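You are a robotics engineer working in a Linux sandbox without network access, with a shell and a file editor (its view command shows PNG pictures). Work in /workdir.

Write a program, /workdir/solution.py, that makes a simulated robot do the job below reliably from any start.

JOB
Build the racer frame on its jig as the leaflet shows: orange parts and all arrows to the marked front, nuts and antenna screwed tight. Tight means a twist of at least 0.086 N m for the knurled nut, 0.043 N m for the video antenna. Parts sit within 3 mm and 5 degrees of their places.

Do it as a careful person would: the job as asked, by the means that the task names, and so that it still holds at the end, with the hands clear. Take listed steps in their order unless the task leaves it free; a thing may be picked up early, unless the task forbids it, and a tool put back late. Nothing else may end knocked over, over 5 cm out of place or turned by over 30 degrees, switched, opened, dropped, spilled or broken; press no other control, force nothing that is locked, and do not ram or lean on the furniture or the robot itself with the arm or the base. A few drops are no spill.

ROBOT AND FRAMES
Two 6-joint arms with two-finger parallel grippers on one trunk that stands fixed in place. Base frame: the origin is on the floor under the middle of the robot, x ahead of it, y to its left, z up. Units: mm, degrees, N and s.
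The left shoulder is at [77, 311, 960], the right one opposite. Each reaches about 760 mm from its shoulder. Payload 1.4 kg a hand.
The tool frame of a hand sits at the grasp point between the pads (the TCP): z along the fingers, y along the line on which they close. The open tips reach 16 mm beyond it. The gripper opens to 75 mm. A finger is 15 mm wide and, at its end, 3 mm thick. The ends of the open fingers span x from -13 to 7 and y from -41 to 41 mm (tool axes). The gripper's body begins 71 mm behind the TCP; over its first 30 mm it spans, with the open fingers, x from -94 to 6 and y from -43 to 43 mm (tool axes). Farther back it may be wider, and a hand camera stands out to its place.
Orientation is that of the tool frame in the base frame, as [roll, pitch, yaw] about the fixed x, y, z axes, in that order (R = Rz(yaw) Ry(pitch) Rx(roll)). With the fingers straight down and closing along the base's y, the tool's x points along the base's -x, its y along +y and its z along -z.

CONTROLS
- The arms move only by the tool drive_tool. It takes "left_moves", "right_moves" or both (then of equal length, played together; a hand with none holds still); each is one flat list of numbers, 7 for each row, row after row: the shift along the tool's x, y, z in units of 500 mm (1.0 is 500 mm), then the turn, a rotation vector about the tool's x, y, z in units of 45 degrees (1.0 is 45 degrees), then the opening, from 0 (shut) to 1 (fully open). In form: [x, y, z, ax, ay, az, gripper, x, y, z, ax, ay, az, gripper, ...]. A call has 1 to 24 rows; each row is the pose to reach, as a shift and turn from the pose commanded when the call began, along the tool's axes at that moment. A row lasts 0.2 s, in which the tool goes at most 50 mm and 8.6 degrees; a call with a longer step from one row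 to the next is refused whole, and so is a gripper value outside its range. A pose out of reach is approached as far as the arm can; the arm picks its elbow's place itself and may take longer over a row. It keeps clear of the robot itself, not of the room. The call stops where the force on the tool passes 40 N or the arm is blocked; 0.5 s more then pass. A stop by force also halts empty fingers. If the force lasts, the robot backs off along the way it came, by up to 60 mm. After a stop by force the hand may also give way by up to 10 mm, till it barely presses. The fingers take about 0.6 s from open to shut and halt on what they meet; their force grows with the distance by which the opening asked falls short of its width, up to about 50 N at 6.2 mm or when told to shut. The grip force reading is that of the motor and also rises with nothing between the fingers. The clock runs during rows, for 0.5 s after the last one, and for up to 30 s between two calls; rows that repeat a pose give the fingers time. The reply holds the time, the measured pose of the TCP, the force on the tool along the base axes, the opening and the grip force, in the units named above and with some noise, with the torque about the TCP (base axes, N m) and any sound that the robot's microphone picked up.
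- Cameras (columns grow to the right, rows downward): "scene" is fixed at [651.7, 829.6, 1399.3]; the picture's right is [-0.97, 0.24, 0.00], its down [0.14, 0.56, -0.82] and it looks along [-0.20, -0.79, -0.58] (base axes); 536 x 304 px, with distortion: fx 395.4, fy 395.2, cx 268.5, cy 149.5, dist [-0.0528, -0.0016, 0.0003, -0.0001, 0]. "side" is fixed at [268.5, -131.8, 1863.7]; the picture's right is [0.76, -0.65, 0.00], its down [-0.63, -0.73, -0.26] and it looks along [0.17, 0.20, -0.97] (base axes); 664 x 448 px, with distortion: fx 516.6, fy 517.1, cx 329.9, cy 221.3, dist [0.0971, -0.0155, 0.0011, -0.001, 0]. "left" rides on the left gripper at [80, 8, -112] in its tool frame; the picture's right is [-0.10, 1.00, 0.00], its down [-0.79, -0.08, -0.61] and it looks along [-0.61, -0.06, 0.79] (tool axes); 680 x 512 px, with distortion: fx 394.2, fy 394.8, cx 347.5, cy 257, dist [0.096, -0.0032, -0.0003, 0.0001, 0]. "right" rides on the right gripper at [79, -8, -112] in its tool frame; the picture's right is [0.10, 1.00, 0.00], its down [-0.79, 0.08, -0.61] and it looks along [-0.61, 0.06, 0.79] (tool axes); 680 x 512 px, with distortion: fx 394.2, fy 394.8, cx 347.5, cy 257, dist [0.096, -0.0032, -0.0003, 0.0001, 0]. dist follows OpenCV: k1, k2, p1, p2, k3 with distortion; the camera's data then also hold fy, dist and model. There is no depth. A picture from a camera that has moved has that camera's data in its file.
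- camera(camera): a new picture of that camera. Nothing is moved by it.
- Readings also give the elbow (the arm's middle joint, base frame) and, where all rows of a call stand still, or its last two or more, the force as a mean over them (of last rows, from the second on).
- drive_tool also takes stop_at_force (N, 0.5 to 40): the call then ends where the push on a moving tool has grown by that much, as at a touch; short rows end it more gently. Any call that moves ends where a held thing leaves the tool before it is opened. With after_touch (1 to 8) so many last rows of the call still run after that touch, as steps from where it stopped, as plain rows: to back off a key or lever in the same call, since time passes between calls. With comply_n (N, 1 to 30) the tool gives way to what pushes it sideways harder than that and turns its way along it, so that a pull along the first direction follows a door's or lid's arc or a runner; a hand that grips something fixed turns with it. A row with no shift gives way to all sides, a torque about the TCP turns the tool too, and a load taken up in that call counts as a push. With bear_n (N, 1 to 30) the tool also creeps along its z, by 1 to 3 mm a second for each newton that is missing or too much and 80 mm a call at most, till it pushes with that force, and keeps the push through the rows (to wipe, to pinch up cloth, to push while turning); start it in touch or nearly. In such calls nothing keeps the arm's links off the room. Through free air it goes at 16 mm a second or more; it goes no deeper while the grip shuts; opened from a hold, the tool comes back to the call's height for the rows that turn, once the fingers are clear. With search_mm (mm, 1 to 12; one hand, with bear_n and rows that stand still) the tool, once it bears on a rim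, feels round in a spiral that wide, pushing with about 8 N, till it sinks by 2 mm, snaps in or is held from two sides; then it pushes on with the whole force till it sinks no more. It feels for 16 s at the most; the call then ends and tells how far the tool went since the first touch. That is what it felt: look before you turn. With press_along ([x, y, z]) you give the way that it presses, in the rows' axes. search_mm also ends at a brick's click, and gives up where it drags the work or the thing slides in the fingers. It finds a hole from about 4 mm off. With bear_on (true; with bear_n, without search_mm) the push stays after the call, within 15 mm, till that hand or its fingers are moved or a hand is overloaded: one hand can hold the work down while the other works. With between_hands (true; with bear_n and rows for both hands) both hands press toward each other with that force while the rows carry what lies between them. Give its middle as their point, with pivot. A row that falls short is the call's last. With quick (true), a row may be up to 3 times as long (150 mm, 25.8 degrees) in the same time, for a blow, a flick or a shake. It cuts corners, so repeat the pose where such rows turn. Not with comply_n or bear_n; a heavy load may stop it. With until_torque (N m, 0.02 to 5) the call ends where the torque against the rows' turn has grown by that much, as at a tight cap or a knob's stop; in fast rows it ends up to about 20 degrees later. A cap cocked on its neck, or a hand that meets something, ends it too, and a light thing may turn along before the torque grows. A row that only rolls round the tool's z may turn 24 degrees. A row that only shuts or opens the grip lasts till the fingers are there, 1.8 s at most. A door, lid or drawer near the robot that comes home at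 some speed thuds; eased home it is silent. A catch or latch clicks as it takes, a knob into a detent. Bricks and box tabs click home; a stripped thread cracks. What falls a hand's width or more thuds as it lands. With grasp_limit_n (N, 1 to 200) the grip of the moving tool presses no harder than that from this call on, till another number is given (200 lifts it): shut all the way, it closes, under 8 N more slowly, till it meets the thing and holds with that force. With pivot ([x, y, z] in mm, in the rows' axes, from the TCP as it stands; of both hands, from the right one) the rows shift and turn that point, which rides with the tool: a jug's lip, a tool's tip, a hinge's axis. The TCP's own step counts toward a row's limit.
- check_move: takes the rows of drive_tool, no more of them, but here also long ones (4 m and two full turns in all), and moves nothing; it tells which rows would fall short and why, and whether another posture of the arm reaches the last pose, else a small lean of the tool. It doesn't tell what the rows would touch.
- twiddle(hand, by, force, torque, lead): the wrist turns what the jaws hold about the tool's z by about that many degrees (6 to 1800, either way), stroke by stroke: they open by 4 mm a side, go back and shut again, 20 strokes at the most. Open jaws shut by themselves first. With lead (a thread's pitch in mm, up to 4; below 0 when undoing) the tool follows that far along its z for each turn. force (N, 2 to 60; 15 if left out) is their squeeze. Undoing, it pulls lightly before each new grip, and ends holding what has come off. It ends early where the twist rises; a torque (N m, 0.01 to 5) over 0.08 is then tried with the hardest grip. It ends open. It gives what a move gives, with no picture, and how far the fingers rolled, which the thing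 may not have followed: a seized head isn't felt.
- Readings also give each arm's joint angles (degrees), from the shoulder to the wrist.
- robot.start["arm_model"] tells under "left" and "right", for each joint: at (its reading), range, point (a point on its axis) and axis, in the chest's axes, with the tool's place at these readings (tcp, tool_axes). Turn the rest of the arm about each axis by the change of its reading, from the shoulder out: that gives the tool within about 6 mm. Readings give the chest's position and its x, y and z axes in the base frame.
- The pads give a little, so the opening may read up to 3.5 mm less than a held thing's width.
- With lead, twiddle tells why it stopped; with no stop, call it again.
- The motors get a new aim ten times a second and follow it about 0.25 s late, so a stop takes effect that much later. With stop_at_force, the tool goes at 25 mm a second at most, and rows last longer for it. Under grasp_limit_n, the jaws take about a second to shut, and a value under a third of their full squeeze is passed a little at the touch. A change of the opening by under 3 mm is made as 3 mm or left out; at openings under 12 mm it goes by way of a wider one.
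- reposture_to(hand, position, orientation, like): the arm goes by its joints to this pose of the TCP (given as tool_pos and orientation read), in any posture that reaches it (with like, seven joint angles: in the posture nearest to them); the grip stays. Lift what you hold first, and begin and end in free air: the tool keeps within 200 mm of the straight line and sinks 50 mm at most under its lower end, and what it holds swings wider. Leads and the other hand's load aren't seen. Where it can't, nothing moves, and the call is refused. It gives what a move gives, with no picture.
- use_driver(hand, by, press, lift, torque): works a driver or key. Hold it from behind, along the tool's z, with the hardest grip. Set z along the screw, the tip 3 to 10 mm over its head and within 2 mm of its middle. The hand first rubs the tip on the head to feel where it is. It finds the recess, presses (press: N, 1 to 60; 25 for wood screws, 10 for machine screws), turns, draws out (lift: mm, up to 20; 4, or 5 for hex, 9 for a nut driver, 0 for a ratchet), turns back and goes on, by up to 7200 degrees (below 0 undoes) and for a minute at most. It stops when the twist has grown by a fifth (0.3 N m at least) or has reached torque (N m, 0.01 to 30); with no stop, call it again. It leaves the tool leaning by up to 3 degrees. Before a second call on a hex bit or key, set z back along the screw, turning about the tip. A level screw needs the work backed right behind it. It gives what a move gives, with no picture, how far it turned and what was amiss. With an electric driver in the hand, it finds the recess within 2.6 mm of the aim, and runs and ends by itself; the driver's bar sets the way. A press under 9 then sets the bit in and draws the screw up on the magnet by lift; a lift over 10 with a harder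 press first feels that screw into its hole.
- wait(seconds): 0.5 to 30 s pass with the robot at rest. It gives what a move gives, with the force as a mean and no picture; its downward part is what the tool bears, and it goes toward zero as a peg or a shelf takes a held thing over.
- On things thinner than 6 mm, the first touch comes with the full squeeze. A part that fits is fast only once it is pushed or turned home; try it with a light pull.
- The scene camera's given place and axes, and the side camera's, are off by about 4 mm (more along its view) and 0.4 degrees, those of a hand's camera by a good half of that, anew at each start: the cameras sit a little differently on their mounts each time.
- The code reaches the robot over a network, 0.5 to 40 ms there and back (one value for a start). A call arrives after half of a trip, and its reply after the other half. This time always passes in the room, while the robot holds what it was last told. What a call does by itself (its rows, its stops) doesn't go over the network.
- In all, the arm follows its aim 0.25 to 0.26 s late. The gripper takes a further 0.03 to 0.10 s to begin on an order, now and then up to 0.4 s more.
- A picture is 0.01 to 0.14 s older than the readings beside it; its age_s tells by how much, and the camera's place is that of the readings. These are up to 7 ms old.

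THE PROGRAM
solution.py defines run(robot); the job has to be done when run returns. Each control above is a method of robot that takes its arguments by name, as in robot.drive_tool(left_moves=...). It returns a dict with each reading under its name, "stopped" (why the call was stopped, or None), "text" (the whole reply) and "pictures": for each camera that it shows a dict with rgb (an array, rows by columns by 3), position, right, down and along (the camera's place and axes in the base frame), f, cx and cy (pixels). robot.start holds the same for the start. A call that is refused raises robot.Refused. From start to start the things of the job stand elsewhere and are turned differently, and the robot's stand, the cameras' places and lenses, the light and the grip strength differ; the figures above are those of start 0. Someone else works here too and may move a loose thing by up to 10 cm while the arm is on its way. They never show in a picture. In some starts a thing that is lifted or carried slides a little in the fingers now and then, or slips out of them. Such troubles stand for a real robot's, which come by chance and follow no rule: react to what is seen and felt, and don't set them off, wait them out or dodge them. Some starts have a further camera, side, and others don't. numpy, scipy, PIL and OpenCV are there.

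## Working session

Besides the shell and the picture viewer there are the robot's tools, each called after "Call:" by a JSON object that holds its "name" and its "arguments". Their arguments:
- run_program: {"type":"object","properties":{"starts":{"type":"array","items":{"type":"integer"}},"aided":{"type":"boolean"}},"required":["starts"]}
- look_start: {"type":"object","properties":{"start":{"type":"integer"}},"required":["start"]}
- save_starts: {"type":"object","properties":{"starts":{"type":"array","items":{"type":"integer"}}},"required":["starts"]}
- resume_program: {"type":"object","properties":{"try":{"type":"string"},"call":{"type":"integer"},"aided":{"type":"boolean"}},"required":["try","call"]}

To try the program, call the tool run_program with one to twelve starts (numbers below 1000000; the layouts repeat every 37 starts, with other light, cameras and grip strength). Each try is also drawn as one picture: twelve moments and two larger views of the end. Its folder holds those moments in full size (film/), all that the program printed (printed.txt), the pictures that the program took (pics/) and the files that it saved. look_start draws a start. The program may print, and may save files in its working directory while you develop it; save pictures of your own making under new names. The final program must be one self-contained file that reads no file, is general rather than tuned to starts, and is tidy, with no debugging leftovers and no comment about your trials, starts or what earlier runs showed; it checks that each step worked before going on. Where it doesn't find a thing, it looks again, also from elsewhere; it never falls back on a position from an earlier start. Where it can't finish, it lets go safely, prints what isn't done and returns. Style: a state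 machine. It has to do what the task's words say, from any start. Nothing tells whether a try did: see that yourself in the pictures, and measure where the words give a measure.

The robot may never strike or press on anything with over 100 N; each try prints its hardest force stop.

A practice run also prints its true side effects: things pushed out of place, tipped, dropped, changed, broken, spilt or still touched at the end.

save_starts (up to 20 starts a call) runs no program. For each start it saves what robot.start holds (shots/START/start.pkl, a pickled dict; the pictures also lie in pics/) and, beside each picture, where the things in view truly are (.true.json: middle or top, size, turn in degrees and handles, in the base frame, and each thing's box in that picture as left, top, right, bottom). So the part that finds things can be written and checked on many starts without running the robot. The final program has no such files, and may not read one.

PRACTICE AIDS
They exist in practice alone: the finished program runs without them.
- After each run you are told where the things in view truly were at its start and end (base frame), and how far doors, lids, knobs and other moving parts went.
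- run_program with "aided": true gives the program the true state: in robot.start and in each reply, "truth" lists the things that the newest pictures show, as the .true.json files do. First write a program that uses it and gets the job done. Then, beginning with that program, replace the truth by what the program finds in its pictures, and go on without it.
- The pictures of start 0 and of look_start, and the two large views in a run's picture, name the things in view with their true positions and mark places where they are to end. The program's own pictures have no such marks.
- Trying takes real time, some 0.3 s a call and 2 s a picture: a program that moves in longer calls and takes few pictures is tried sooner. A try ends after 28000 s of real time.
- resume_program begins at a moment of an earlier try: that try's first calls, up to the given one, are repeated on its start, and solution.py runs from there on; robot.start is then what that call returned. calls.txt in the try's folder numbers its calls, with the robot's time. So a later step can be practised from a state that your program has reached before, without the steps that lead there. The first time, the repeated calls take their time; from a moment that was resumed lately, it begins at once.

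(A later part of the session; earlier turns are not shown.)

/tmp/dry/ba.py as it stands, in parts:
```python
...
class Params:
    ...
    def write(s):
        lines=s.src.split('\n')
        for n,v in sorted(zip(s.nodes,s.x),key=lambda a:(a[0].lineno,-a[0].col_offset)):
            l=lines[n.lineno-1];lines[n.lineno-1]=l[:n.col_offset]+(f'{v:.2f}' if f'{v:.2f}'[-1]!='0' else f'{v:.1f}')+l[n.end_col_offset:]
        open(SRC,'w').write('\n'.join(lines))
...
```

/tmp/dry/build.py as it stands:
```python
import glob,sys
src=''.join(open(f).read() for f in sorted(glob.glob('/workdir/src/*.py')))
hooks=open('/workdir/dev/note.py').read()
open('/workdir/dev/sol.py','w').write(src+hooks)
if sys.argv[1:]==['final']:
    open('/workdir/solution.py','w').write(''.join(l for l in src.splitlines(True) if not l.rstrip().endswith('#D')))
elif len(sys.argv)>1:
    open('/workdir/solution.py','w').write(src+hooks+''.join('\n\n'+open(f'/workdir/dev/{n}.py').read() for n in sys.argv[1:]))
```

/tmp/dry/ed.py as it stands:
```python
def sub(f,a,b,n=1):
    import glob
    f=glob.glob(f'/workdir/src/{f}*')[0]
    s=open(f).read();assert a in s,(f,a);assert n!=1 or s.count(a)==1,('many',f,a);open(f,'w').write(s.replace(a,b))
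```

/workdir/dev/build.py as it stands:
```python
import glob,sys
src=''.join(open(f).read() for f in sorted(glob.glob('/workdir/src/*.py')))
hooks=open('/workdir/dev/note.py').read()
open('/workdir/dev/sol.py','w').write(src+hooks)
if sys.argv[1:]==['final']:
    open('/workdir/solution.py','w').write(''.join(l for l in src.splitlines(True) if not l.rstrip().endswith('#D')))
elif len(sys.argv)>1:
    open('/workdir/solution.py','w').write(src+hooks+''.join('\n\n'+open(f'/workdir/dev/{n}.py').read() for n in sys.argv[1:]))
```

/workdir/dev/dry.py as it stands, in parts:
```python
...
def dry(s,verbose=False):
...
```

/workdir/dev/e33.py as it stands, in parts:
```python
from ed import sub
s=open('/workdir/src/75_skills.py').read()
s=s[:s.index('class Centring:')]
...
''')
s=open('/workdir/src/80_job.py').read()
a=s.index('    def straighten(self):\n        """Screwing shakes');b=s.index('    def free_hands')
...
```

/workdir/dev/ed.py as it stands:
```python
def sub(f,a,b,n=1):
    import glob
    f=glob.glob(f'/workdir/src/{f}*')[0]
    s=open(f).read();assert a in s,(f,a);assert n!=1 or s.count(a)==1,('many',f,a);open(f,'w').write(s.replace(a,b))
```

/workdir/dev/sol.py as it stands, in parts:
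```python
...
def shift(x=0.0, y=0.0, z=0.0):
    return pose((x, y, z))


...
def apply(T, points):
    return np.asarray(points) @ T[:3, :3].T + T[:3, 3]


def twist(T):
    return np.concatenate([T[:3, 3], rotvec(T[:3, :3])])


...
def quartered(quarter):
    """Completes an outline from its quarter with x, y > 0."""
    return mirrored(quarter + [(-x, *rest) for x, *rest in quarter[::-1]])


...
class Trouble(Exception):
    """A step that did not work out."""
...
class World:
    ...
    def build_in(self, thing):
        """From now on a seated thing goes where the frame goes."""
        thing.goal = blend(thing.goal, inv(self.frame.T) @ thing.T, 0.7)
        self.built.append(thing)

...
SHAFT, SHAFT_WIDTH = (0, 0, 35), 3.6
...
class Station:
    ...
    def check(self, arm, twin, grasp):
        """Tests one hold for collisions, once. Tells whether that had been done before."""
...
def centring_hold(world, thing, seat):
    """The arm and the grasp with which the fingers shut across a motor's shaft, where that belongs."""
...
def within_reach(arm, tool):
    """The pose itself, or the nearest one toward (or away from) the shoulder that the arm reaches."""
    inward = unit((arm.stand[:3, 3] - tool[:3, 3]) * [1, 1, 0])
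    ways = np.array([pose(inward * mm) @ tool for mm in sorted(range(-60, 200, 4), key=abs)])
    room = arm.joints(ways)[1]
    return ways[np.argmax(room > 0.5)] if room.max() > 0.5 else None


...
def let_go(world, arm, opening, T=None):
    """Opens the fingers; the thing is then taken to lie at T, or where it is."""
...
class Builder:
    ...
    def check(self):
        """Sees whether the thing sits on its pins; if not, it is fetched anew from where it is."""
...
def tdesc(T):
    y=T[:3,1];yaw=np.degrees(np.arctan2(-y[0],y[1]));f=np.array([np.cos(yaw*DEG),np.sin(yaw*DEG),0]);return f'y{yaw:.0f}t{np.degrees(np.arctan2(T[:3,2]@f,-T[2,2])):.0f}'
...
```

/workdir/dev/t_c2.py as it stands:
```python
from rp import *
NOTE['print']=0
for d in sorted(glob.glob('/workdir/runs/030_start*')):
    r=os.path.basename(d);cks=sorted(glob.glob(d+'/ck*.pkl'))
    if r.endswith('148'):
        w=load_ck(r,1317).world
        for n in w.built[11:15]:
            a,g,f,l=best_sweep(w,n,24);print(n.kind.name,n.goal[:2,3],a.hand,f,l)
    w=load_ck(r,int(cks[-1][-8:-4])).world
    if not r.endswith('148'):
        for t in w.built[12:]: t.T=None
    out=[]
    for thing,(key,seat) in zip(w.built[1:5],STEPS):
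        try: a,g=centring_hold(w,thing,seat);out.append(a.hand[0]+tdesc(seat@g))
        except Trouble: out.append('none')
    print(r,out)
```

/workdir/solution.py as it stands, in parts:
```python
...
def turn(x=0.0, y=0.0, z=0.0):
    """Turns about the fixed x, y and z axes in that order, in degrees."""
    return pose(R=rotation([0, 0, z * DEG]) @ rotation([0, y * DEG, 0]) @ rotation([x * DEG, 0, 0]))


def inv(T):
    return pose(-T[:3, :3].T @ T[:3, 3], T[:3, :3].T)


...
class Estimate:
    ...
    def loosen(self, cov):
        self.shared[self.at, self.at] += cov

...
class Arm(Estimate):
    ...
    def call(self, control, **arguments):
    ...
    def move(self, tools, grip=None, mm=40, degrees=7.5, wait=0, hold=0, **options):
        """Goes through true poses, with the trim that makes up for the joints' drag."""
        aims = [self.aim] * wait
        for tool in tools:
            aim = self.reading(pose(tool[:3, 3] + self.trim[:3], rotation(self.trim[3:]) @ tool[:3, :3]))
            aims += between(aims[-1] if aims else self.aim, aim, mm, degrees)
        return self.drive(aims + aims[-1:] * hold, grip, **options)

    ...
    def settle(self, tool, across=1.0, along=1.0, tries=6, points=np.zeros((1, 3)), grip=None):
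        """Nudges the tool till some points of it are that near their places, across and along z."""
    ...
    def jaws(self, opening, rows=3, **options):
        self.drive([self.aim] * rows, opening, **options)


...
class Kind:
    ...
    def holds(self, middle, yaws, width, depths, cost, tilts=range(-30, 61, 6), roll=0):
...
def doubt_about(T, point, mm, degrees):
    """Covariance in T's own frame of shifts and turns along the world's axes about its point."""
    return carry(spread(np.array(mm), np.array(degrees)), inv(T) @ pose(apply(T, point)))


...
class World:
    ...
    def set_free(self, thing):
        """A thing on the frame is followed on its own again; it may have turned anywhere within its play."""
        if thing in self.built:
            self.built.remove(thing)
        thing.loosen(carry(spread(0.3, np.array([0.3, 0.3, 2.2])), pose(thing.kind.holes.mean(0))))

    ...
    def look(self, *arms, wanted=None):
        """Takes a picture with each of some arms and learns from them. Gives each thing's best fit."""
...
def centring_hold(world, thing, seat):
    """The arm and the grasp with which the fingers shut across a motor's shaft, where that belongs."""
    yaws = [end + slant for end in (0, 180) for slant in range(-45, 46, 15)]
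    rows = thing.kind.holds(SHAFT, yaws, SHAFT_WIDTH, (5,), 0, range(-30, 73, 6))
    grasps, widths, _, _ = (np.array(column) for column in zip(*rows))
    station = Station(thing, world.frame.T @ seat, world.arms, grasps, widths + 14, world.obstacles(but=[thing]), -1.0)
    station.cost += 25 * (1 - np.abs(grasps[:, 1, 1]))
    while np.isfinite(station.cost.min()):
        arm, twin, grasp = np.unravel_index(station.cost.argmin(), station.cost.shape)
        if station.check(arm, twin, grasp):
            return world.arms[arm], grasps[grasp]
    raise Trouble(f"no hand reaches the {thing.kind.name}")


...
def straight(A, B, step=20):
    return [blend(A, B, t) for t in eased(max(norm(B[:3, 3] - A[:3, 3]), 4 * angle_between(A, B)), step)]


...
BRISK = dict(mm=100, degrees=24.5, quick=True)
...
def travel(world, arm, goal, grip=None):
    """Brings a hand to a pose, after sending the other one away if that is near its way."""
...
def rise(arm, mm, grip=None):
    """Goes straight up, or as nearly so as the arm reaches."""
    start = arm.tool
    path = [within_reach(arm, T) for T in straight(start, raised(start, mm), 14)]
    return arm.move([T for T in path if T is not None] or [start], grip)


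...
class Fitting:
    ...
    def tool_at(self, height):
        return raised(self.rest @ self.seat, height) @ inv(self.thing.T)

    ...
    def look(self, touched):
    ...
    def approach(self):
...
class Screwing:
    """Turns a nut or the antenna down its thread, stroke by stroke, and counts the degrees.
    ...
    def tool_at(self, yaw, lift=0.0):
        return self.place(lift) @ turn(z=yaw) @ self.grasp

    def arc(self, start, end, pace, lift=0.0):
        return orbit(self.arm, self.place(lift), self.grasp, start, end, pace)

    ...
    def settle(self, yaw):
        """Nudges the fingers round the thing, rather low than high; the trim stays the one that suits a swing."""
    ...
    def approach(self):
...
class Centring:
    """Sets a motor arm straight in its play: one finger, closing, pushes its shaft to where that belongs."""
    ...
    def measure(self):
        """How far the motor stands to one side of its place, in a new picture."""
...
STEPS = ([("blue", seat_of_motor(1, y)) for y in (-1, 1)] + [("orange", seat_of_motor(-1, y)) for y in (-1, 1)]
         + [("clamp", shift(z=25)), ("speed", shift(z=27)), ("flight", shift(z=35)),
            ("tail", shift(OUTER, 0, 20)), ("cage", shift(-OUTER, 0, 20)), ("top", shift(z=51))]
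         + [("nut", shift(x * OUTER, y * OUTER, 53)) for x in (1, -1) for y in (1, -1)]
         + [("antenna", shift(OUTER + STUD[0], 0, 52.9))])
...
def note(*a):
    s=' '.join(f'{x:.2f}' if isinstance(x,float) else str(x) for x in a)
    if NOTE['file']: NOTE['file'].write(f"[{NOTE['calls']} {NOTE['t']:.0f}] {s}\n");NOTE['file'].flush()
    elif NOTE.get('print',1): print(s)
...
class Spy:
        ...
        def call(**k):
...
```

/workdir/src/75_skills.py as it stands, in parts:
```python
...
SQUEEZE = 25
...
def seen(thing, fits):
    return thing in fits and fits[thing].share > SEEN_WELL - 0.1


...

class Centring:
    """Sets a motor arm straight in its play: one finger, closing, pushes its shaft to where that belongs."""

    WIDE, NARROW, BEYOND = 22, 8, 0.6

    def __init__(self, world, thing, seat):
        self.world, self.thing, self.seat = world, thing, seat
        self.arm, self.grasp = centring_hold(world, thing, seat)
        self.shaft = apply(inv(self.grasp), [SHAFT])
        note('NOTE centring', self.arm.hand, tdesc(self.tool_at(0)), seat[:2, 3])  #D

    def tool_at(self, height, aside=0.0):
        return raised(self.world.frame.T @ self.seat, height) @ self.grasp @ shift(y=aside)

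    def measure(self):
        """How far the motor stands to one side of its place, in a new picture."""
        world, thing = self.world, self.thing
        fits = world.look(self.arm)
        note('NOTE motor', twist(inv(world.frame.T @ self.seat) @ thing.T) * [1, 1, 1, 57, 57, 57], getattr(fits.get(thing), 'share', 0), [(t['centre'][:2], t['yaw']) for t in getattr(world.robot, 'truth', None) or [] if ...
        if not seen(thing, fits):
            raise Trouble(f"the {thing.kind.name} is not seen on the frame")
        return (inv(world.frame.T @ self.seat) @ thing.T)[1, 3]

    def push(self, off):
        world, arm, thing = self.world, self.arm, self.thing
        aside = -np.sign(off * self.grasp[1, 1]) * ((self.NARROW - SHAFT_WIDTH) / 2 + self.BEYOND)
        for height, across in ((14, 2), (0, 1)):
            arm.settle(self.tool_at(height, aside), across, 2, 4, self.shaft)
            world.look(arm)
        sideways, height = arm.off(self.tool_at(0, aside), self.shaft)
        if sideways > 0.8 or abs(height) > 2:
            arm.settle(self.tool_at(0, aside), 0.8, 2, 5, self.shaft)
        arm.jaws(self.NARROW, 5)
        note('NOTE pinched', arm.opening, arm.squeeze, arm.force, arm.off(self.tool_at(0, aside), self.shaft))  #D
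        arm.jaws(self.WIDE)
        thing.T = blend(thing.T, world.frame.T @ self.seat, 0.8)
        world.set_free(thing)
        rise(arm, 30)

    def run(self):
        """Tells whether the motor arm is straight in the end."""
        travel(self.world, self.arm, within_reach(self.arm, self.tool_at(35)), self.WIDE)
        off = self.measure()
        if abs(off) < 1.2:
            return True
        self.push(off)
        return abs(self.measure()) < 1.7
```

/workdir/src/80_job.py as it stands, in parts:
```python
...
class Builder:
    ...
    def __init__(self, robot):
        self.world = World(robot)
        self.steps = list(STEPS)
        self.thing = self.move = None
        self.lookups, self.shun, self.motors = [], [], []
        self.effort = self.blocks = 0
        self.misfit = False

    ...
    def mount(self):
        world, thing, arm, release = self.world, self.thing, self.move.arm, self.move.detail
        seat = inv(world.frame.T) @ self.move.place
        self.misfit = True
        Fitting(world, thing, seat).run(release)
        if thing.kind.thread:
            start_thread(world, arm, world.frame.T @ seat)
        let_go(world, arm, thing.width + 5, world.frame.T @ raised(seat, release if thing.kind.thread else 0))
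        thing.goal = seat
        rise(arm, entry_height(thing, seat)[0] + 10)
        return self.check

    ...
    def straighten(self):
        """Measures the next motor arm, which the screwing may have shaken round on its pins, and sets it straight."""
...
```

```bash
cd /workdir/dev; cat > prep_push.py <<'E'
def undo(world,thing):
    thing.turned=2160.;s=Screwing(world,thing);s.approach();arm=s.arm;total=0
    while total<300:
        arm.move(s.arc(s.first,s.last,20),s.opening,**BRISK);s.settle(s.last)
        arm.move(s.arc(s.last,s.first,10,-1.2),0,wait=1,grasp_limit_n=60,**BRISK)
        arm.jaws(s.opening);total+=s.first-s.last
    thing.turned=2000.;rise(arm,30)
def tr(w,arm):
    arm.call('camera',camera=arm.hand);T=w.robot.truth
    note('NOTE truth',[(t['name'][:3],t['centre'][:2],t['yaw'],t['tilt']) for t in T if t['name'][:3] in('ora','blu','top','bot','arm')])
    return min((t for t in T if 'orange' in t['name']),key=lambda t:-t['centre'][1])['yaw']
def push(w):
    thing,seat=w.motor;w.set_free(thing);c=Centring(w,thing,seat);arm=c.arm
    travel(w,arm,c.tool_at(35),22);off=c.measure();s=np.sign(c.grasp[1,1])
    arm.settle(c.tool_at(14,s*off),2,2,3,c.shaft);w.look(arm);arm.settle(c.tool_at(0,s*off),1,2,3,c.shaft)
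    arm.jaws(0,5,grasp_limit_n=20);y0=tr(w,arm)
    for d in (3,6,9,12):
        arm.move([c.tool_at(0,s*(off+d))],hold=2,mm=2)
        note('NOTE push',d,'hand at',(inv(c.tool_at(0))@arm.tool)[:3,3]*s,'F',arm.force,'grip',arm.opening);y=tr(w,arm)
        if y>=136: break
    arm.move([c.tool_at(0,0)],hold=2,mm=2);tr(w,arm);arm.jaws(22);rise(arm,30);c.measure()
    return y-y0
def prepare(builder,state):
    w=builder.world;builder.motors=[];w.motor=(w.built[4],STEPS[3][1]);nuts=w.built[11:15]
    if push(w)<2.5:
        for n in nuts[::-1]: undo(w,n)
        push(w)
    raise KeyboardInterrupt
E
python3 build.py hook prep_push; python3 -m py_compile ../solution.py
```

```text
(no output)
```

Call:
{"name": "resume_program", "arguments": {"try": "030_start148", "call": 1317, "aided": true}}

```text
start 148: the program ran to its end; ended at 2328 s after 142 calls; force stops 0; side effects: none; picture: runs/033_start148/film.png
truly, at the start (base frame, mm): orange motor arm middle [462.0, 262.0, 769.0], turned -90.0 degrees; orange motor arm middle [590.0, 262.0, 769.0], turned -90.0 degrees; blue motor arm middle [526.0, 262.0, 769.0], turned -90.0 degrees; blue motor arm middle [654.0, 262.0, 769.0], turned -90.0 degrees; arm clamp middle [643.0, -138.0, 750.0], turned -90.0 degrees; speed controller middle [553.0, -138.0, 752.0], turned 0.0 degrees; flight controller middle [553.0, -214.0, 752.0], turned -90.0 degrees; camera cage middle [466.0, -124.0, 756.0], turned -54.0 degrees; tail mount middle [501.0, -339.0, 751.0], turned -81.0 degrees; top plate middle [643.0, -242.0, 751.0], turned -90.0 degrees; knurled nut middle [443.0, 106.0, 746.0], turned -90.0 degrees; knurled nut middle [443.0, 52.0, 746.0], turned -90.0 degrees; knurled nut middle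 [443.0, -2.0, 746.0], turned -90.0 degrees; knurled nut middle [443.0, -56.0, 746.0], turned -90.0 degrees; video antenna middle [553.0, -275.0, 768.0], turned -90.0 degrees; frame building board middle [558.0, 25.0, 745.0], turned -90.0 degrees
truly, at the end (base frame, mm): orange motor arm middle [536.0, -26.0, 781.0], turned -135.0 degrees; orange motor arm middle [537.0, 77.0, 781.0], turned 133.0 degrees; blue motor arm middle [639.0, 76.0, 781.0], turned 44.0 degrees; blue motor arm middle [640.0, -25.0, 781.0], turned -44.0 degrees; arm clamp middle [587.0, 25.0, 767.0], turned -90.0 degrees; speed controller middle [587.0, 25.0, 772.0], turned -90.0 degrees; flight controller middle [587.0, 25.0, 780.0], turned -90.0 degrees; camera cage middle [540.0, 25.0, 777.0], turned -90.0 degrees; tail mount middle [634.0, 25.0, 781.0], turned -90.0 degrees; top plate middle [588.0, 25.0, 794.0], turned -90.0 degrees; knurled nut middle [559.0, 53.0, 799.0], turned 173.0 degrees; knurled nut middle [615.0, 53.0, 799.0], turned 171.0 degrees; knurled nut middle [616.0, -3.0, 799.0], turned -173.0 degrees; knurled nut middle [560.0, -3.0, 799.0], turned -90.0 degrees; video antenna middle [648.0, 25.0, 821.0], turned 15.0 degrees; bottom plate middle [588.0, 25.0, 781.0], turned -90.0 degrees
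halted
steps left 0
```

```bash
cd /workdir/dev; grep "NOTE\|TROUBLE\|jumped\|stopped\|Error" ../runs/033_start148/log.txt | grep -v "STATE choose\|route" | cut -c1-280 | head -60
```

```text
[1317 0] NOTE centring left y-45t24 [-80.  80.]
[1319 2099] NOTE motor [ 0.13 -2.14  0.08  0.17  0.08 -1.6 ] 0.61 [([537.0, -26.0], -135.0), ([538.0, 78.0], 133.0), ([640.0, 76.0], 44.0), ([641.0, -25.0], -44.0)]
[1325 2106] NOTE truth [('ora', [537.0, -26.0], -135.0, 0), ('ora', [538.0, 78.0], 133.0, 0), ('blu', [640.0, 76.0], 44.0, 0), ('blu', [641.0, -25.0], -44.0, 0), ('arm', [588.0, 25.0], -90.0, 0), ('top', [588.0, 26.0], -90.0, 0)]
[1326 2108] NOTE push 3 hand at [-1.44 -0.83 -1.97] F [1.3 0.6 0.7] grip 3.80
[1327 2108] NOTE truth [('ora', [537.0, -26.0], -135.0, 0), ('ora', [538.0, 78.0], 133.0, 0), ('blu', [640.0, 76.0], 44.0, 0), ('blu', [641.0, -25.0], -44.0, 0), ('arm', [588.0, 25.0], -90.0, 0), ('top', [588.0, 26.0], -90.0, 0)]
[1328 2109] NOTE push 6 hand at [-1.31  0.18 -2.17] F [0.9 0.9 0.6] grip 3.50
[1329 2109] NOTE truth [('ora', [537.0, -26.0], -135.0, 0), ('ora', [538.0, 78.0], 133.0, 0), ('blu', [640.0, 76.0], 44.0, 0), ('blu', [640.0, -25.0], -44.0, 0), ('arm', [588.0, 25.0], -90.0, 0), ('top', [588.0, 26.0], -90.0, 0)]
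[1330 2110] NOTE push 9 hand at [-1.15  0.57 -2.12] F [ 1.9  1.3 -1.3] grip 3.80
[1331 2110] NOTE truth [('ora', [537.0, -26.0], -135.0, 0), ('ora', [538.0, 78.0], 133.0, 0), ('blu', [640.0, 76.0], 44.0, 0), ('blu', [640.0, -25.0], -44.0, 0), ('arm', [588.0, 25.0], -90.0, 0), ('top', [588.0, 26.0], -90.0, 0)]
[1332 2112] NOTE push 12 hand at [-1.04  1.01 -2.01] F [ 2.1  0.9 -0.5] grip 3.80
[1333 2112] NOTE truth [('ora', [537.0, -26.0], -135.0, 0), ('ora', [538.0, 78.0], 133.0, 0), ('blu', [639.0, 76.0], 44.0, 0), ('blu', [640.0, -25.0], -44.0, 0), ('arm', [588.0, 25.0], -90.0, 0), ('top', [588.0, 26.0], -90.0, 0)]
[1335 2114] NOTE truth [('ora', [536.0, -26.0], -135.0, 0), ('ora', [537.0, 78.0], 133.0, 0), ('blu', [639.0, 76.0], 44.0, 0), ('blu', [640.0, -25.0], -44.0, 0), ('arm', [588.0, 25.0], -90.0, 0), ('top', [588.0, 26.0], -90.0, 0)]
[1338 2116] NOTE motor [ 0.31 -2.45 -0.6  -0.13  0.45 -1.71] 0.58 [([536.0, -26.0], -135.0), ([537.0, 78.0], 133.0), ([639.0, 76.0], 44.0), ([640.0, -25.0], -44.0)]
[1338 2116] NOTE sweep left y15t36 15 -75
[1358 2162]   REPLY drive_tool stopped in row 15 (left hand): the held thing left the tool; the commanded pose is now the measured one
[1358 2162] stopped left stopped in row 15 (left hand): the held thing left the tool; the commanded pose is now the measured one [-12.19  -2.69  -5.68   0.1   -0.02   0.11]
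[1360 2164] NOTE sweep left y15t24 15 -65
[1382 2205] NOTE sweep left y-0t42 0 -60
[1412 2256] NOTE sweep left y15t42 15 -65
[1437 2305] NOTE centring left y-45t24 [-80.  80.]
[1439 2309] NOTE motor [ 0.76 -3.13  0.55 -0.04 -0.28 -2.19] 0.63 [([536.0, -26.0], -135.0), ([538.0, 78.0], 133.0), ([640.0, 76.0], 44.0), ([640.0, -25.0], -44.0)]
[1446 2318] NOTE truth [('ora', [536.0, -26.0], -135.0, 0), ('ora', [537.0, 78.0], 133.0, 0), ('blu', [640.0, 76.0], 44.0, 0), ('blu', [640.0, -25.0], -44.0, 0), ('arm', [588.0, 25.0], -90.0, 0), ('top', [588.0, 26.0], -90.0, 0)]
[1447 2319] NOTE push 3 hand at [-1.47 -1.06 -2.73] F [ 1.5 -1.2  0. ] grip 3.50
[1448 2319] NOTE truth [('ora', [536.0, -26.0], -135.0, 0), ('ora', [537.0, 78.0], 133.0, 0), ('blu', [640.0, 76.0], 44.0, 0), ('blu', [640.0, -25.0], -44.0, 0), ('arm', [588.0, 25.0], -90.0, 0), ('top', [588.0, 26.0], -90.0, 0)]
[1449 2320] NOTE push 6 hand at [-1.33  0.16 -2.74] F [ 0.5  0.3 -0.4] grip 3.50
[1450 2320] NOTE truth [('ora', [536.0, -26.0], -135.0, 0), ('ora', [537.0, 78.0], 133.0, 0), ('blu', [639.0, 76.0], 44.0, 0), ('blu', [640.0, -25.0], -44.0, 0), ('arm', [587.0, 25.0], -90.0, 0), ('top', [587.0, 26.0], -90.0, 0)]
[1451 2322] NOTE push 9 hand at [-1.17  0.42 -2.71] F [1.7 0.9 0. ] grip 3.50
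[1452 2322] NOTE truth [('ora', [536.0, -26.0], -135.0, 0), ('ora', [537.0, 78.0], 133.0, 0), ('blu', [639.0, 76.0], 44.0, 0), ('blu', [640.0, -25.0], -44.0, 0), ('arm', [587.0, 25.0], -90.0, 0), ('top', [587.0, 26.0], -90.0, 0)]
[1453 2323] NOTE push 12 hand at [-1.17  1.28 -2.82] F [ 2.  -0.1  0.3] grip 3.80
[1454 2323] NOTE truth [('ora', [536.0, -27.0], -135.0, 0), ('ora', [537.0, 77.0], 133.0, 0), ('blu', [639.0, 76.0], 44.0, 0), ('blu', [640.0, -25.0], -43.0, 0), ('arm', [587.0, 25.0], -90.0, 0), ('top', [588.0, 25.0], -90.0, 0)]
[1456 2325] NOTE truth [('ora', [536.0, -27.0], -135.0, 0), ('ora', [537.0, 77.0], 133.0, 0), ('blu', [639.0, 76.0], 44.0, 0), ('blu', [640.0, -25.0], -43.0, 0), ('arm', [587.0, 25.0], -90.0, 0), ('top', [588.0, 25.0], -90.0, 0)]
[1459 2328] NOTE motor [ 1.07 -2.75  0.75 -0.14 -0.43 -1.95] 0.54 [([536.0, -26.0], -135.0), ([537.0, 77.0], 133.0), ([639.0, 76.0], 44.0), ([640.0, -25.0], -44.0)]
```

```bash
cd /workdir/dev; cat > e34.py <<'E'
from ed import sub
s=open('/workdir/src/75_skills.py').read()
s=s[:s.index('class Centring:')]
s+='''class Centring:
    """Sets a motor arm straight on its pins, by drawing its motor's shaft along to where that belongs."""

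    OPENING, BEYOND = 20, 0.8

    def __init__(self, world, thing, seat):
        self.world, self.thing, self.seat = world, thing, seat
        self.arm, self.grasp = centring_hold(world, thing, seat)
        self.shaft = apply(inv(self.grasp), [SHAFT])
        note('NOTE centring', self.arm.hand, tdesc(self.tool_at(0)), seat[:2, 3])  #D

    def tool_at(self, height, aside=0.0):
        return self.world.frame.T @ self.seat @ shift(y=aside, z=height) @ self.grasp

    def aside(self, point):
        """How far a point lies to one side of the line on which the motor arm belongs."""
        return apply(inv(self.world.frame.T @ self.seat), point)[1]

    def measure(self):
        world, thing = self.world, self.thing
        fits = world.look(self.arm, wanted=thing)
        note('NOTE motor', twist(inv(world.frame.T @ self.seat) @ thing.T) * [1, 1, 1, 57, 57, 57], getattr(fits.get(thing), 'share', 0), [(t['centre'][:2], t['yaw']) for t in getattr(world.robot, 'truth', None) or [] if 'motor' in t['name']])  #D
        if not seen(thing, fits):
            raise Trouble(f"the {thing.kind.name} is not seen on the frame")
        return float(np.clip(self.aside(apply(thing.T, SHAFT)), -4.5, 4.5))

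    def draw(self, off):
        """The soft joints give way first, so the hand is sent ever farther till it has got there."""
        arm, way = self.arm, -np.sign(off)
        arm.settle(self.tool_at(14, off), 2, 2, 4, self.shaft)
        self.world.look(arm)
        arm.settle(self.tool_at(0, off), 1.2, 2, 4, self.shaft)
        arm.jaws(0, 5, grasp_limit_n=SQUEEZE)
        for lead in np.arange(0, 9, 1.5) if abs(arm.opening - SHAFT_WIDTH) < 1.8 else ():
            there = way * self.aside(apply(arm.tool, self.shaft[0])) > self.BEYOND - 0.3
            if there or not arm.move([self.tool_at(0, way * (self.BEYOND + lead))], mm=2, hold=1):
                break
        arm.jaws(self.OPENING)
        rise(arm, 30)

    def run(self):
        """Tells whether the motor arm is straight in the end."""
        world, thing = self.world, self.thing
        travel(world, self.arm, within_reach(self.arm, self.tool_at(35)), self.OPENING)
        off = self.measure()
        if abs(off) < 1.2:
            return True
        self.draw(off)
        thing.T = world.frame.T @ self.seat
        world.set_free(thing)
        return abs(self.measure()) < 1.6
'''
open('/workdir/src/75_skills.py','w').write(s)
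sub('80','''        thing.goal = seat
        world.build_in(thing)
        return self.straighten if''','''        thing.T, thing.goal = world.frame.T @ seat, seat
        world.build_in(thing)
        return self.straighten if''')
E
python3 e34.py; python3 build.py; sed -n '/def screw/,/def free_hands/p' ../src/80_job.py; cat > dry2.py <<'E'
import dry,sys
from dry import *
cnt={}
_m=sol.Centring.measure
def measure(self):
    _m(self);k=(id(self.thing));cnt[k]=cnt.get(k,0)+1
    if self.seat[0,3]<0 and self.seat[1,3]<0: return 0.3
    if self.seat[0,3]>0 and self.seat[1,3]>0 and cnt[k]==1: raise Trouble('x')
    if self.seat[0,3]<0: return -3.0
    return 2.5 if cnt[k]%2 else 0.5
sol.Centring.measure=measure
_d=sol.Centring.draw
def draw(self,off):
    b=self.world.robot.b;kind=b.thing.kind;w=kind.widths.copy();kind.widths[0]=4.6
    try: _d(self,off);print('  drawn',self.seat[:2,3],self.arm.hand,tdesc(self.tool_at(0)),self.aside(apply(self.arm.tool,self.shaft[0])))
    finally: kind.widths[:]=w
sol.Centring.draw=draw
for s in sys.argv[1:]: cnt.clear();dry.dry(int(s)) if hasattr(dry,'dry') else dry(int(s))
E
(OFF3=-6.5 python3 dry2.py 0 > /tmp/d0.txt 2>&1 & python3 dry2.py 16 > /tmp/d1.txt 2>&1; wait); cat /tmp/d0.txt /tmp/d1.txt
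```

```text
    def screw(self):
        """The first nut locks the motor arms, so they are set straight just before it seats."""
        screwing = Screwing(self.world, self.thing)
        if self.motors:
            screwing.prepare()
            return self.straighten
        screwing.run()
        return self.advance

    def straighten(self):
        """Measures the next motor arm, which the screwing may have shaken round on its pins, and sets it straight."""
        world = self.world
        for thing, _, _ in self.motors:
            world.set_free(thing)
        thing, seat, tries = self.motors.pop(0)
        self.effort = 0
        if tries:
            self.motors.append((thing, seat, tries - 1))
            if not Centring(world, thing, seat).run():
                return self.straighten
            self.motors.pop()
        else:
            print(f"Not done: setting the {thing.kind.name} quite straight")
        thing.T, thing.goal = world.frame.T @ seat, seat
        world.build_in(thing)
        return self.straighten if self.motors else self.choose

    def advance(self):
        self.world.build_in(self.thing)
        key, seat = self.steps.pop(0)
        if key in ("blue", "orange"):
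            self.motors.append((self.thing, seat, 3))
        self.thing, self.shun, self.effort, self.blocks = None, [], 0, 0
        return self.choose

    def free_hands(self):
  drawn [-80.  80.] left y-45t30 0.8007708148262381
  drawn [-80.  80.] left y-45t30 0.8007741885715283
  drawn [-80.  80.] left y-45t30 0.8007729751476222
Not done: setting the blue motor arm quite straight
Not done: setting the orange motor arm quite straight
start 0 missing [] left 0 sim 1615 cpu 60 calls 649 picks 19
     TROUBLE no hand reaches the blue motor arm
     TROUBLE x
     TROUBLE no hand reaches the blue motor arm
     TROUBLE no hand reaches the blue motor arm
     ['left y10t48 10 -50', 'left y10t48 10 -50', 'left y10t48 10 -50', 'left y10t48 10 -50', 'left y10t48 10 -50', 'left y10t48 10 -50', 'right y55t54 55 -5', 'left y15t36 15 -60', 'right y65t42 65 -10', 'left y10t66 10 -55']
  drawn [ 80. -80.] right y-45t24 -0.9877403133868152
  drawn [-80.  80.] left y-45t6 0.8001227146977286
  drawn [-80.  80.] left y-45t6 0.800071254549932
  drawn [-80.  80.] left y-45t6 0.8000547137880296
Not done: setting the orange motor arm quite straight
start 16 missing [] left 0 sim 1341 cpu 80 calls 442 picks 15
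     TROUBLE x
     ['left y75t12 75 -150', 'left y75t12 75 -150', 'left y75t12 75 -150', 'right y145t6 145 -85', 'left y80t0 80 -160', 'right y155t0 155 -85', 'right y95t18 95 -30']
```

```bash
cd /workdir/dev; cat > e35.py <<'E'
from ed import sub
s=open('/workdir/src/80_job.py').read()
a=s.index('    def straighten(self):');b=s.index('    def advance')
s=s[:a]+'''    def straighten(self):
        """Measures the next motor arm, which the screwing may have shaken round on its pins, and sets it straight."""
        world = self.world
        for thing in self.motors:
            world.set_free(thing)
        thing, seat = next(iter(self.motors.items()))
        self.effort, self.tries = 0, self.tries + 1
        if self.tries > 3:
            print(f"Not done: setting the {thing.kind.name} quite straight")
        elif not Centring(world, thing, seat).run():
            return self.straighten
        thing.T, thing.goal, self.tries = world.frame.T @ seat, self.motors.pop(thing), 0
        world.build_in(thing)
        return self.straighten if self.motors else self.choose

'''+s[b:]
open('/workdir/src/80_job.py','w').write(s)
sub('80','self.motors.append((self.thing, seat, 3))','self.motors[self.thing] = seat')
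sub('80','self.lookups, self.shun, self.motors = [], [], []','self.lookups, self.shun, self.motors = [], [], {}')
sub('80','self.effort = self.blocks = 0','self.effort = self.blocks = self.tries = 0')
sub('70','''    """The arm and the grasp with which the fingers shut across a motor's shaft, where that belongs."""
    yaws = [end + slant for end in (0, 180) for slant in range(-45, 46, 15)]
    rows = thing.kind.holds(SHAFT, yaws, SHAFT_WIDTH, (5,), 0, range(-30, 73, 6))''','''    """The arm and the grasp that hold a seated motor by its shaft, best with the fingers shutting across its arm."""
    rows = thing.kind.holds(SHAFT, range(0, 360, 15), SHAFT_WIDTH, (5,), 0, range(-30, 73, 6))''')
sub('70','station.cost += 25 * (1 - np.abs(grasps[:, 1, 1]))','station.cost += 5 * (1 - np.abs(grasps[:, 1, 1]))')
sub('70','widths + 14, world','widths + 10, world')
E
python3 e35.py; python3 build.py; python3 t_c2.py | grep start; (OFF3=-6.5 python3 dry2.py 0 > /tmp/d0.txt 2>&1 & python3 dry2.py 2 > /tmp/d1.txt 2>&1; wait); cat /tmp/d0.txt /tmp/d1.txt; python3 build.py final; cd ..; python3 -m py_compile solution.py; python3 -m pyflakes solution.py 2>&1 | head; grep -n "note(\|film(\|trace(\|checkpoint\|tdesc\|true_turn\|#D\|open(\|truth" solution.py; python3 - <<'E'
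import ast,re,collections,builtins
src=open('/workdir/solution.py').read();t=ast.parse(src)
loads=collections.Counter();stores=collections.Counter()
for n in ast.walk(t):
    if isinstance(n,ast.Name): (loads if isinstance(n.ctx,ast.Load) else stores)[n.id]+=1
    if isinstance(n,ast.Attribute): (loads if isinstance(n.ctx,ast.Load) else stores)[n.attr]+=1
    if isinstance(n,(ast.FunctionDef,ast.ClassDef)): stores[n.name]+=1
print('never read',[k for k in stores if not loads[k]])
import symtable
def walk(s):
    for x in s.get_symbols():
        if x.is_global() and x.is_referenced() and x.get_name() not in G and not hasattr(builtins,x.get_name()): print('undefined',s.get_name(),x.get_name())
    for c in s.get_children(): walk(c)
S=symtable.symtable(src,'s','exec');G={x.get_name() for x in S.get_symbols() if x.is_assigned() or x.is_imported()};walk(S)
for f in ast.walk(t):
    if isinstance(f,ast.FunctionDef):
        L={n.id for n in ast.walk(f) if isinstance(n,ast.Name) and isinstance(n.ctx,ast.Load)}
        St={n.id for n in ast.walk(f) if isinstance(n,ast.Name) and isinstance(n.ctx,ast.Store)}|{a.arg for a in f.args.args}
        u=St-L-{'_','self'}
        if u: print(f.name,u)
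print(max(map(len,src.splitlines())),sum(len(l)>130 for l in src.splitlines()))
E
```

```text
030_start134 ['ry-30t36', 'ry45t42', 'ry45t18', 'ly-45t18']
030_start144 ['ry-15t48', 'ly15t54', 'ry45t18', 'ly-45t24']
030_start148 ['ry0t48', 'ly15t54', 'ry45t24', 'ly-45t24']
030_start151 ['ry-15t48', 'ly15t42', 'ry45t18', 'ly-45t18']
030_start155 ['ry0t48', 'ly15t48', 'ry45t24', 'ly-45t24']
030_start157 ['ry-15t54', 'ly-0t48', 'ry45t18', 'ly-45t24']
030_start158 ['ry-30t48', 'ry30t48', 'ry45t18', 'ly-45t30']
030_start164 ['ry-45t24', 'ry45t36', 'ry45t0', 'ly-45t6']
030_start168 ['ry15t60', 'ly15t48', 'ry45t30', 'ly-45t18']
030_start169 ['ly-45t36', 'ly45t24', 'ry45t6', 'ly-45t6']
030_start179 ['ly-30t48', 'ly30t42', 'ry45t18', 'ly-45t18']
030_start182 ['ry-45t18', 'ry45t30', 'ry45t6', 'ly-45t12']
  drawn [ 80. -80.] right y15t60 -1.0128872410341867
  drawn [-80.  80.] left y-45t30 0.8007743019916052
  drawn [-80.  80.] left y-45t30 0.800773153995125
  drawn [-80.  80.] left y-45t30 0.8007722929983673
Not done: setting the orange motor arm quite straight
start 0 missing [] left 0 sim 1617 cpu 70 calls 652 picks 19
     TROUBLE x
     ['left y10t48 10 -50', 'left y10t48 10 -50', 'left y10t48 10 -50', 'right y55t54 55 -5', 'left y15t36 15 -60', 'right y65t42 65 -10', 'left y10t66 10 -55']
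  drawn [ 80. -80.] right y-15t48 -0.8003678894377025
  drawn [-80.  80.] left y-45t24 0.8043048175068416
  drawn [-80.  80.] left y-45t24 0.8032443677509825
  drawn [-80.  80.] left y-45t24 0.8024490304349002
Not done: setting the orange motor arm quite straight
start 2 missing [] left 0 sim 1457 cpu 56 calls 564 picks 17
     TROUBLE x
     ['right y60t42 60 -10', 'right y60t42 60 -10', 'right y60t42 60 -10', 'right y60t36 60 -20', 'right y75t30 75 -20', 'right y80t24 80 -40', 'right y55t48 55 -15']
python3.13: No module named pyflakes
45:    sine, cosine = norm(axis), (np.trace(R) - 1) / 2
1540:            if np.trace(board.doubt[3:, 3:]) > (1.0 * DEG) ** 2:
1601:        turns = math.sqrt(np.trace(board.doubt[3:, 3:])) / DEG
never read ['__init__', '_']
let_go {'world'}
check {'arm'}
159 5
```

```bash
cd /workdir/dev; awk 'length>130 {print FILENAME": "$0}' ../solution.py | cut -c1-200; cat > e36.py <<'E'
from ed import sub
sub('75','def let_go(world, arm,','def let_go(arm,')
sub('75','let_go(world, arm,','let_go(arm,')
sub('80','let_go(world, arm,','let_go(arm,')
sub('70','def check(self, arm, twin, grasp):','def check(self, twin, grasp):')
sub('70','place.check(arm, twins[-1], grasp)','place.check(twins[-1], grasp)')
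sub('70','station.check(arm, twin, grasp)','station.check(twin, grasp)')
sub('80','            except Trouble:\n','            except (Trouble, np.linalg.LinAlgError):\n')
sub('20','quartered([(72.6, 13.08), (72.51, 15.4), (66, 15.69), (50, 15.01), (40.45, 14.41), (35.88','quartered([(72.6, 13.08), (72.51, 15.4), (66, 15.69), (50, 15.01), (40.45, 14.41),\n                                  (35.88')
sub('20','(-22.11, 6.02), (-35.35, 6.18), ','(-22.11, 6.02), (-35.35, 6.18),\n                                 ')
sub('20','''(-28, -44.19, 6.03, 1.75, 13.99),
        (-8, -28.43, 5.02, 1.04, 7.17), (4, -16.22, 5.7, 0.09, 4.84), (13, -8.17, 5.69, 0.16, 3.15), (16''','''(-28, -44.19, 6.03, 1.75, 13.99),
        (-8, -28.43, 5.02, 1.04, 7.17), (4, -16.22, 5.7, 0.09, 4.84), (13, -8.17, 5.69, 0.16, 3.15),
        (16''')
sub('40','''for step in steps for v in (*step[:3] / 500''','''for step in steps
                                       for v in (*step[:3] / 500''')
sub('70','''            costs = np.where((gaps > 0.8) & (rises <= max(self.release, last - 5)), 0.2''','''            usable = (gaps > 0.8) & (rises <= max(self.release, last - 5))
            costs = np.where(usable, 0.2''')
E
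python3 e36.py; python3 build.py final; python3 -m py_compile ../solution.py; grep -n "let_go\|\.check(" ../solution.py;  awk 'length>130' ../solution.py; python3 - <<'E'
import re
s=open('/workdir/solution.py').read()
open('/workdir/dev/sol.py','w').write(s+open('/workdir/dev/note.py').read())
E
(python3 dry2.py 17 > /tmp/d0.txt 2>&1 & python3 dry2.py 26 > /tmp/d1.txt 2>&1; wait); cat /tmp/d0.txt /tmp/d1.txt; python3 build.py; rm -rf ../old/src_034; cp -r ../src ../old/src_034; cp ../solution.py ../old/final_034.py; tail -5 ../solution.py
```

```text
../solution.py:     outline = softened(quartered([(72.6, 13.08), (72.51, 15.4), (66, 15.69), (50, 15.01), (40.45, 14.41), (35.88, 35.34), (22.56, 36.56), (10.18, 20.38)]))
../solution.py:         (-8, -28.43, 5.02, 1.04, 7.17), (4, -16.22, 5.7, 0.09, 4.84), (13, -8.17, 5.69, 0.16, 3.15), (16, -5.35, 5.22, 0.21, 2.9))]
../solution.py:     outline = softened(mirrored([(16.4, 4.88), (6.94, 12.24), (-11.81, 11.4), (-22.11, 6.02), (-35.35, 6.18), (-92.41, 6.26), (-97.59, 5.46), (-99.29, 2.17)]))
../solution.py:                 thing.loosen(doubt_about(thing.T, thing.kind.middle, [0.1, 0.1, 0.1], [0.1, 0.1, 0.1]) * (4 if thing.holder else 1))
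../solution.py:             costs = np.where((gaps > 0.8) & (rises <= max(self.release, last - 5)), 0.2 * rises + 5 / np.maximum(gaps, 0.1) ** 1.5, np.inf)
1958:                    tested &= place.check(twins[-1], grasp)
1976:        if station.check(twin, grasp):
2249:def let_go(arm, opening, T=None):
2268:    let_go(arm, move.detail, place)
2716:        let_go(arm, thing.width + 5, world.frame.T @ raised(seat, release if thing.kind.thread else 0))
                thing.loosen(doubt_about(thing.T, thing.kind.middle, [0.1, 0.1, 0.1], [0.1, 0.1, 0.1]) * (4 if thing.holder else 1))
  drawn [ 80. -80.] right y-45t30 -0.8011223498516162
  drawn [-80.  80.] right y-45t12 0.8003666287332516
  drawn [-80.  80.] right y-45t12 0.8002912903328075
  drawn [-80.  80.] right y-45t12 0.8002347865322984
Not done: setting the orange motor arm quite straight
start 17 missing [] left 0 sim 1281 cpu 73 calls 432 picks 0
     []
  drawn [ 80. -80.] right y-30t48 -0.800319020652488
  drawn [-80.  80.] left y-45t30 0.8000487734515663
  drawn [-80.  80.] left y-45t30 0.8000487734518599
  drawn [-80.  80.] left y-45t30 0.8000487734516445
Not done: setting the orange motor arm quite straight
start 26 missing [] left 0 sim 1435 cpu 52 calls 557 picks 0
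     []


def run(robot):
    builder = Builder(robot)
    builder.run(builder.survey)
```

```bash
cd /workdir/dev; python3 - <<'E'
from ed import sub
sub('60','''                thing.loosen(doubt_about(thing.T, thing.kind.middle, [0.1, 0.1, 0.1], [0.1, 0.1, 0.1]) * (4 if thing.holder else 1))''','''                thing.loosen(doubt_about(thing.T, thing.kind.middle, 0.1, 0.1) * (4 if thing.holder else 1))''')
E
python3 build.py final; python3 -m py_compile ../solution.py; python3 - <<'E'
import sys;sys.path.insert(0,'/workdir')
import solution as s,numpy as np
T=s.turn(10,20,30)
print(np.abs(s.doubt_about(T,(1,2,3),0.1,0.1)-s.doubt_about(T,(1,2,3),[.1]*3,[.1]*3)).max())
E
rm -rf ../old/src_034; cp -r ../src ../old/src_034; cp ../solution.py ../old/final_034.py; ls /workdir/stop 2>&1
```

```text
0.0
ls: cannot access '/workdir/stop': No such file or directory
```

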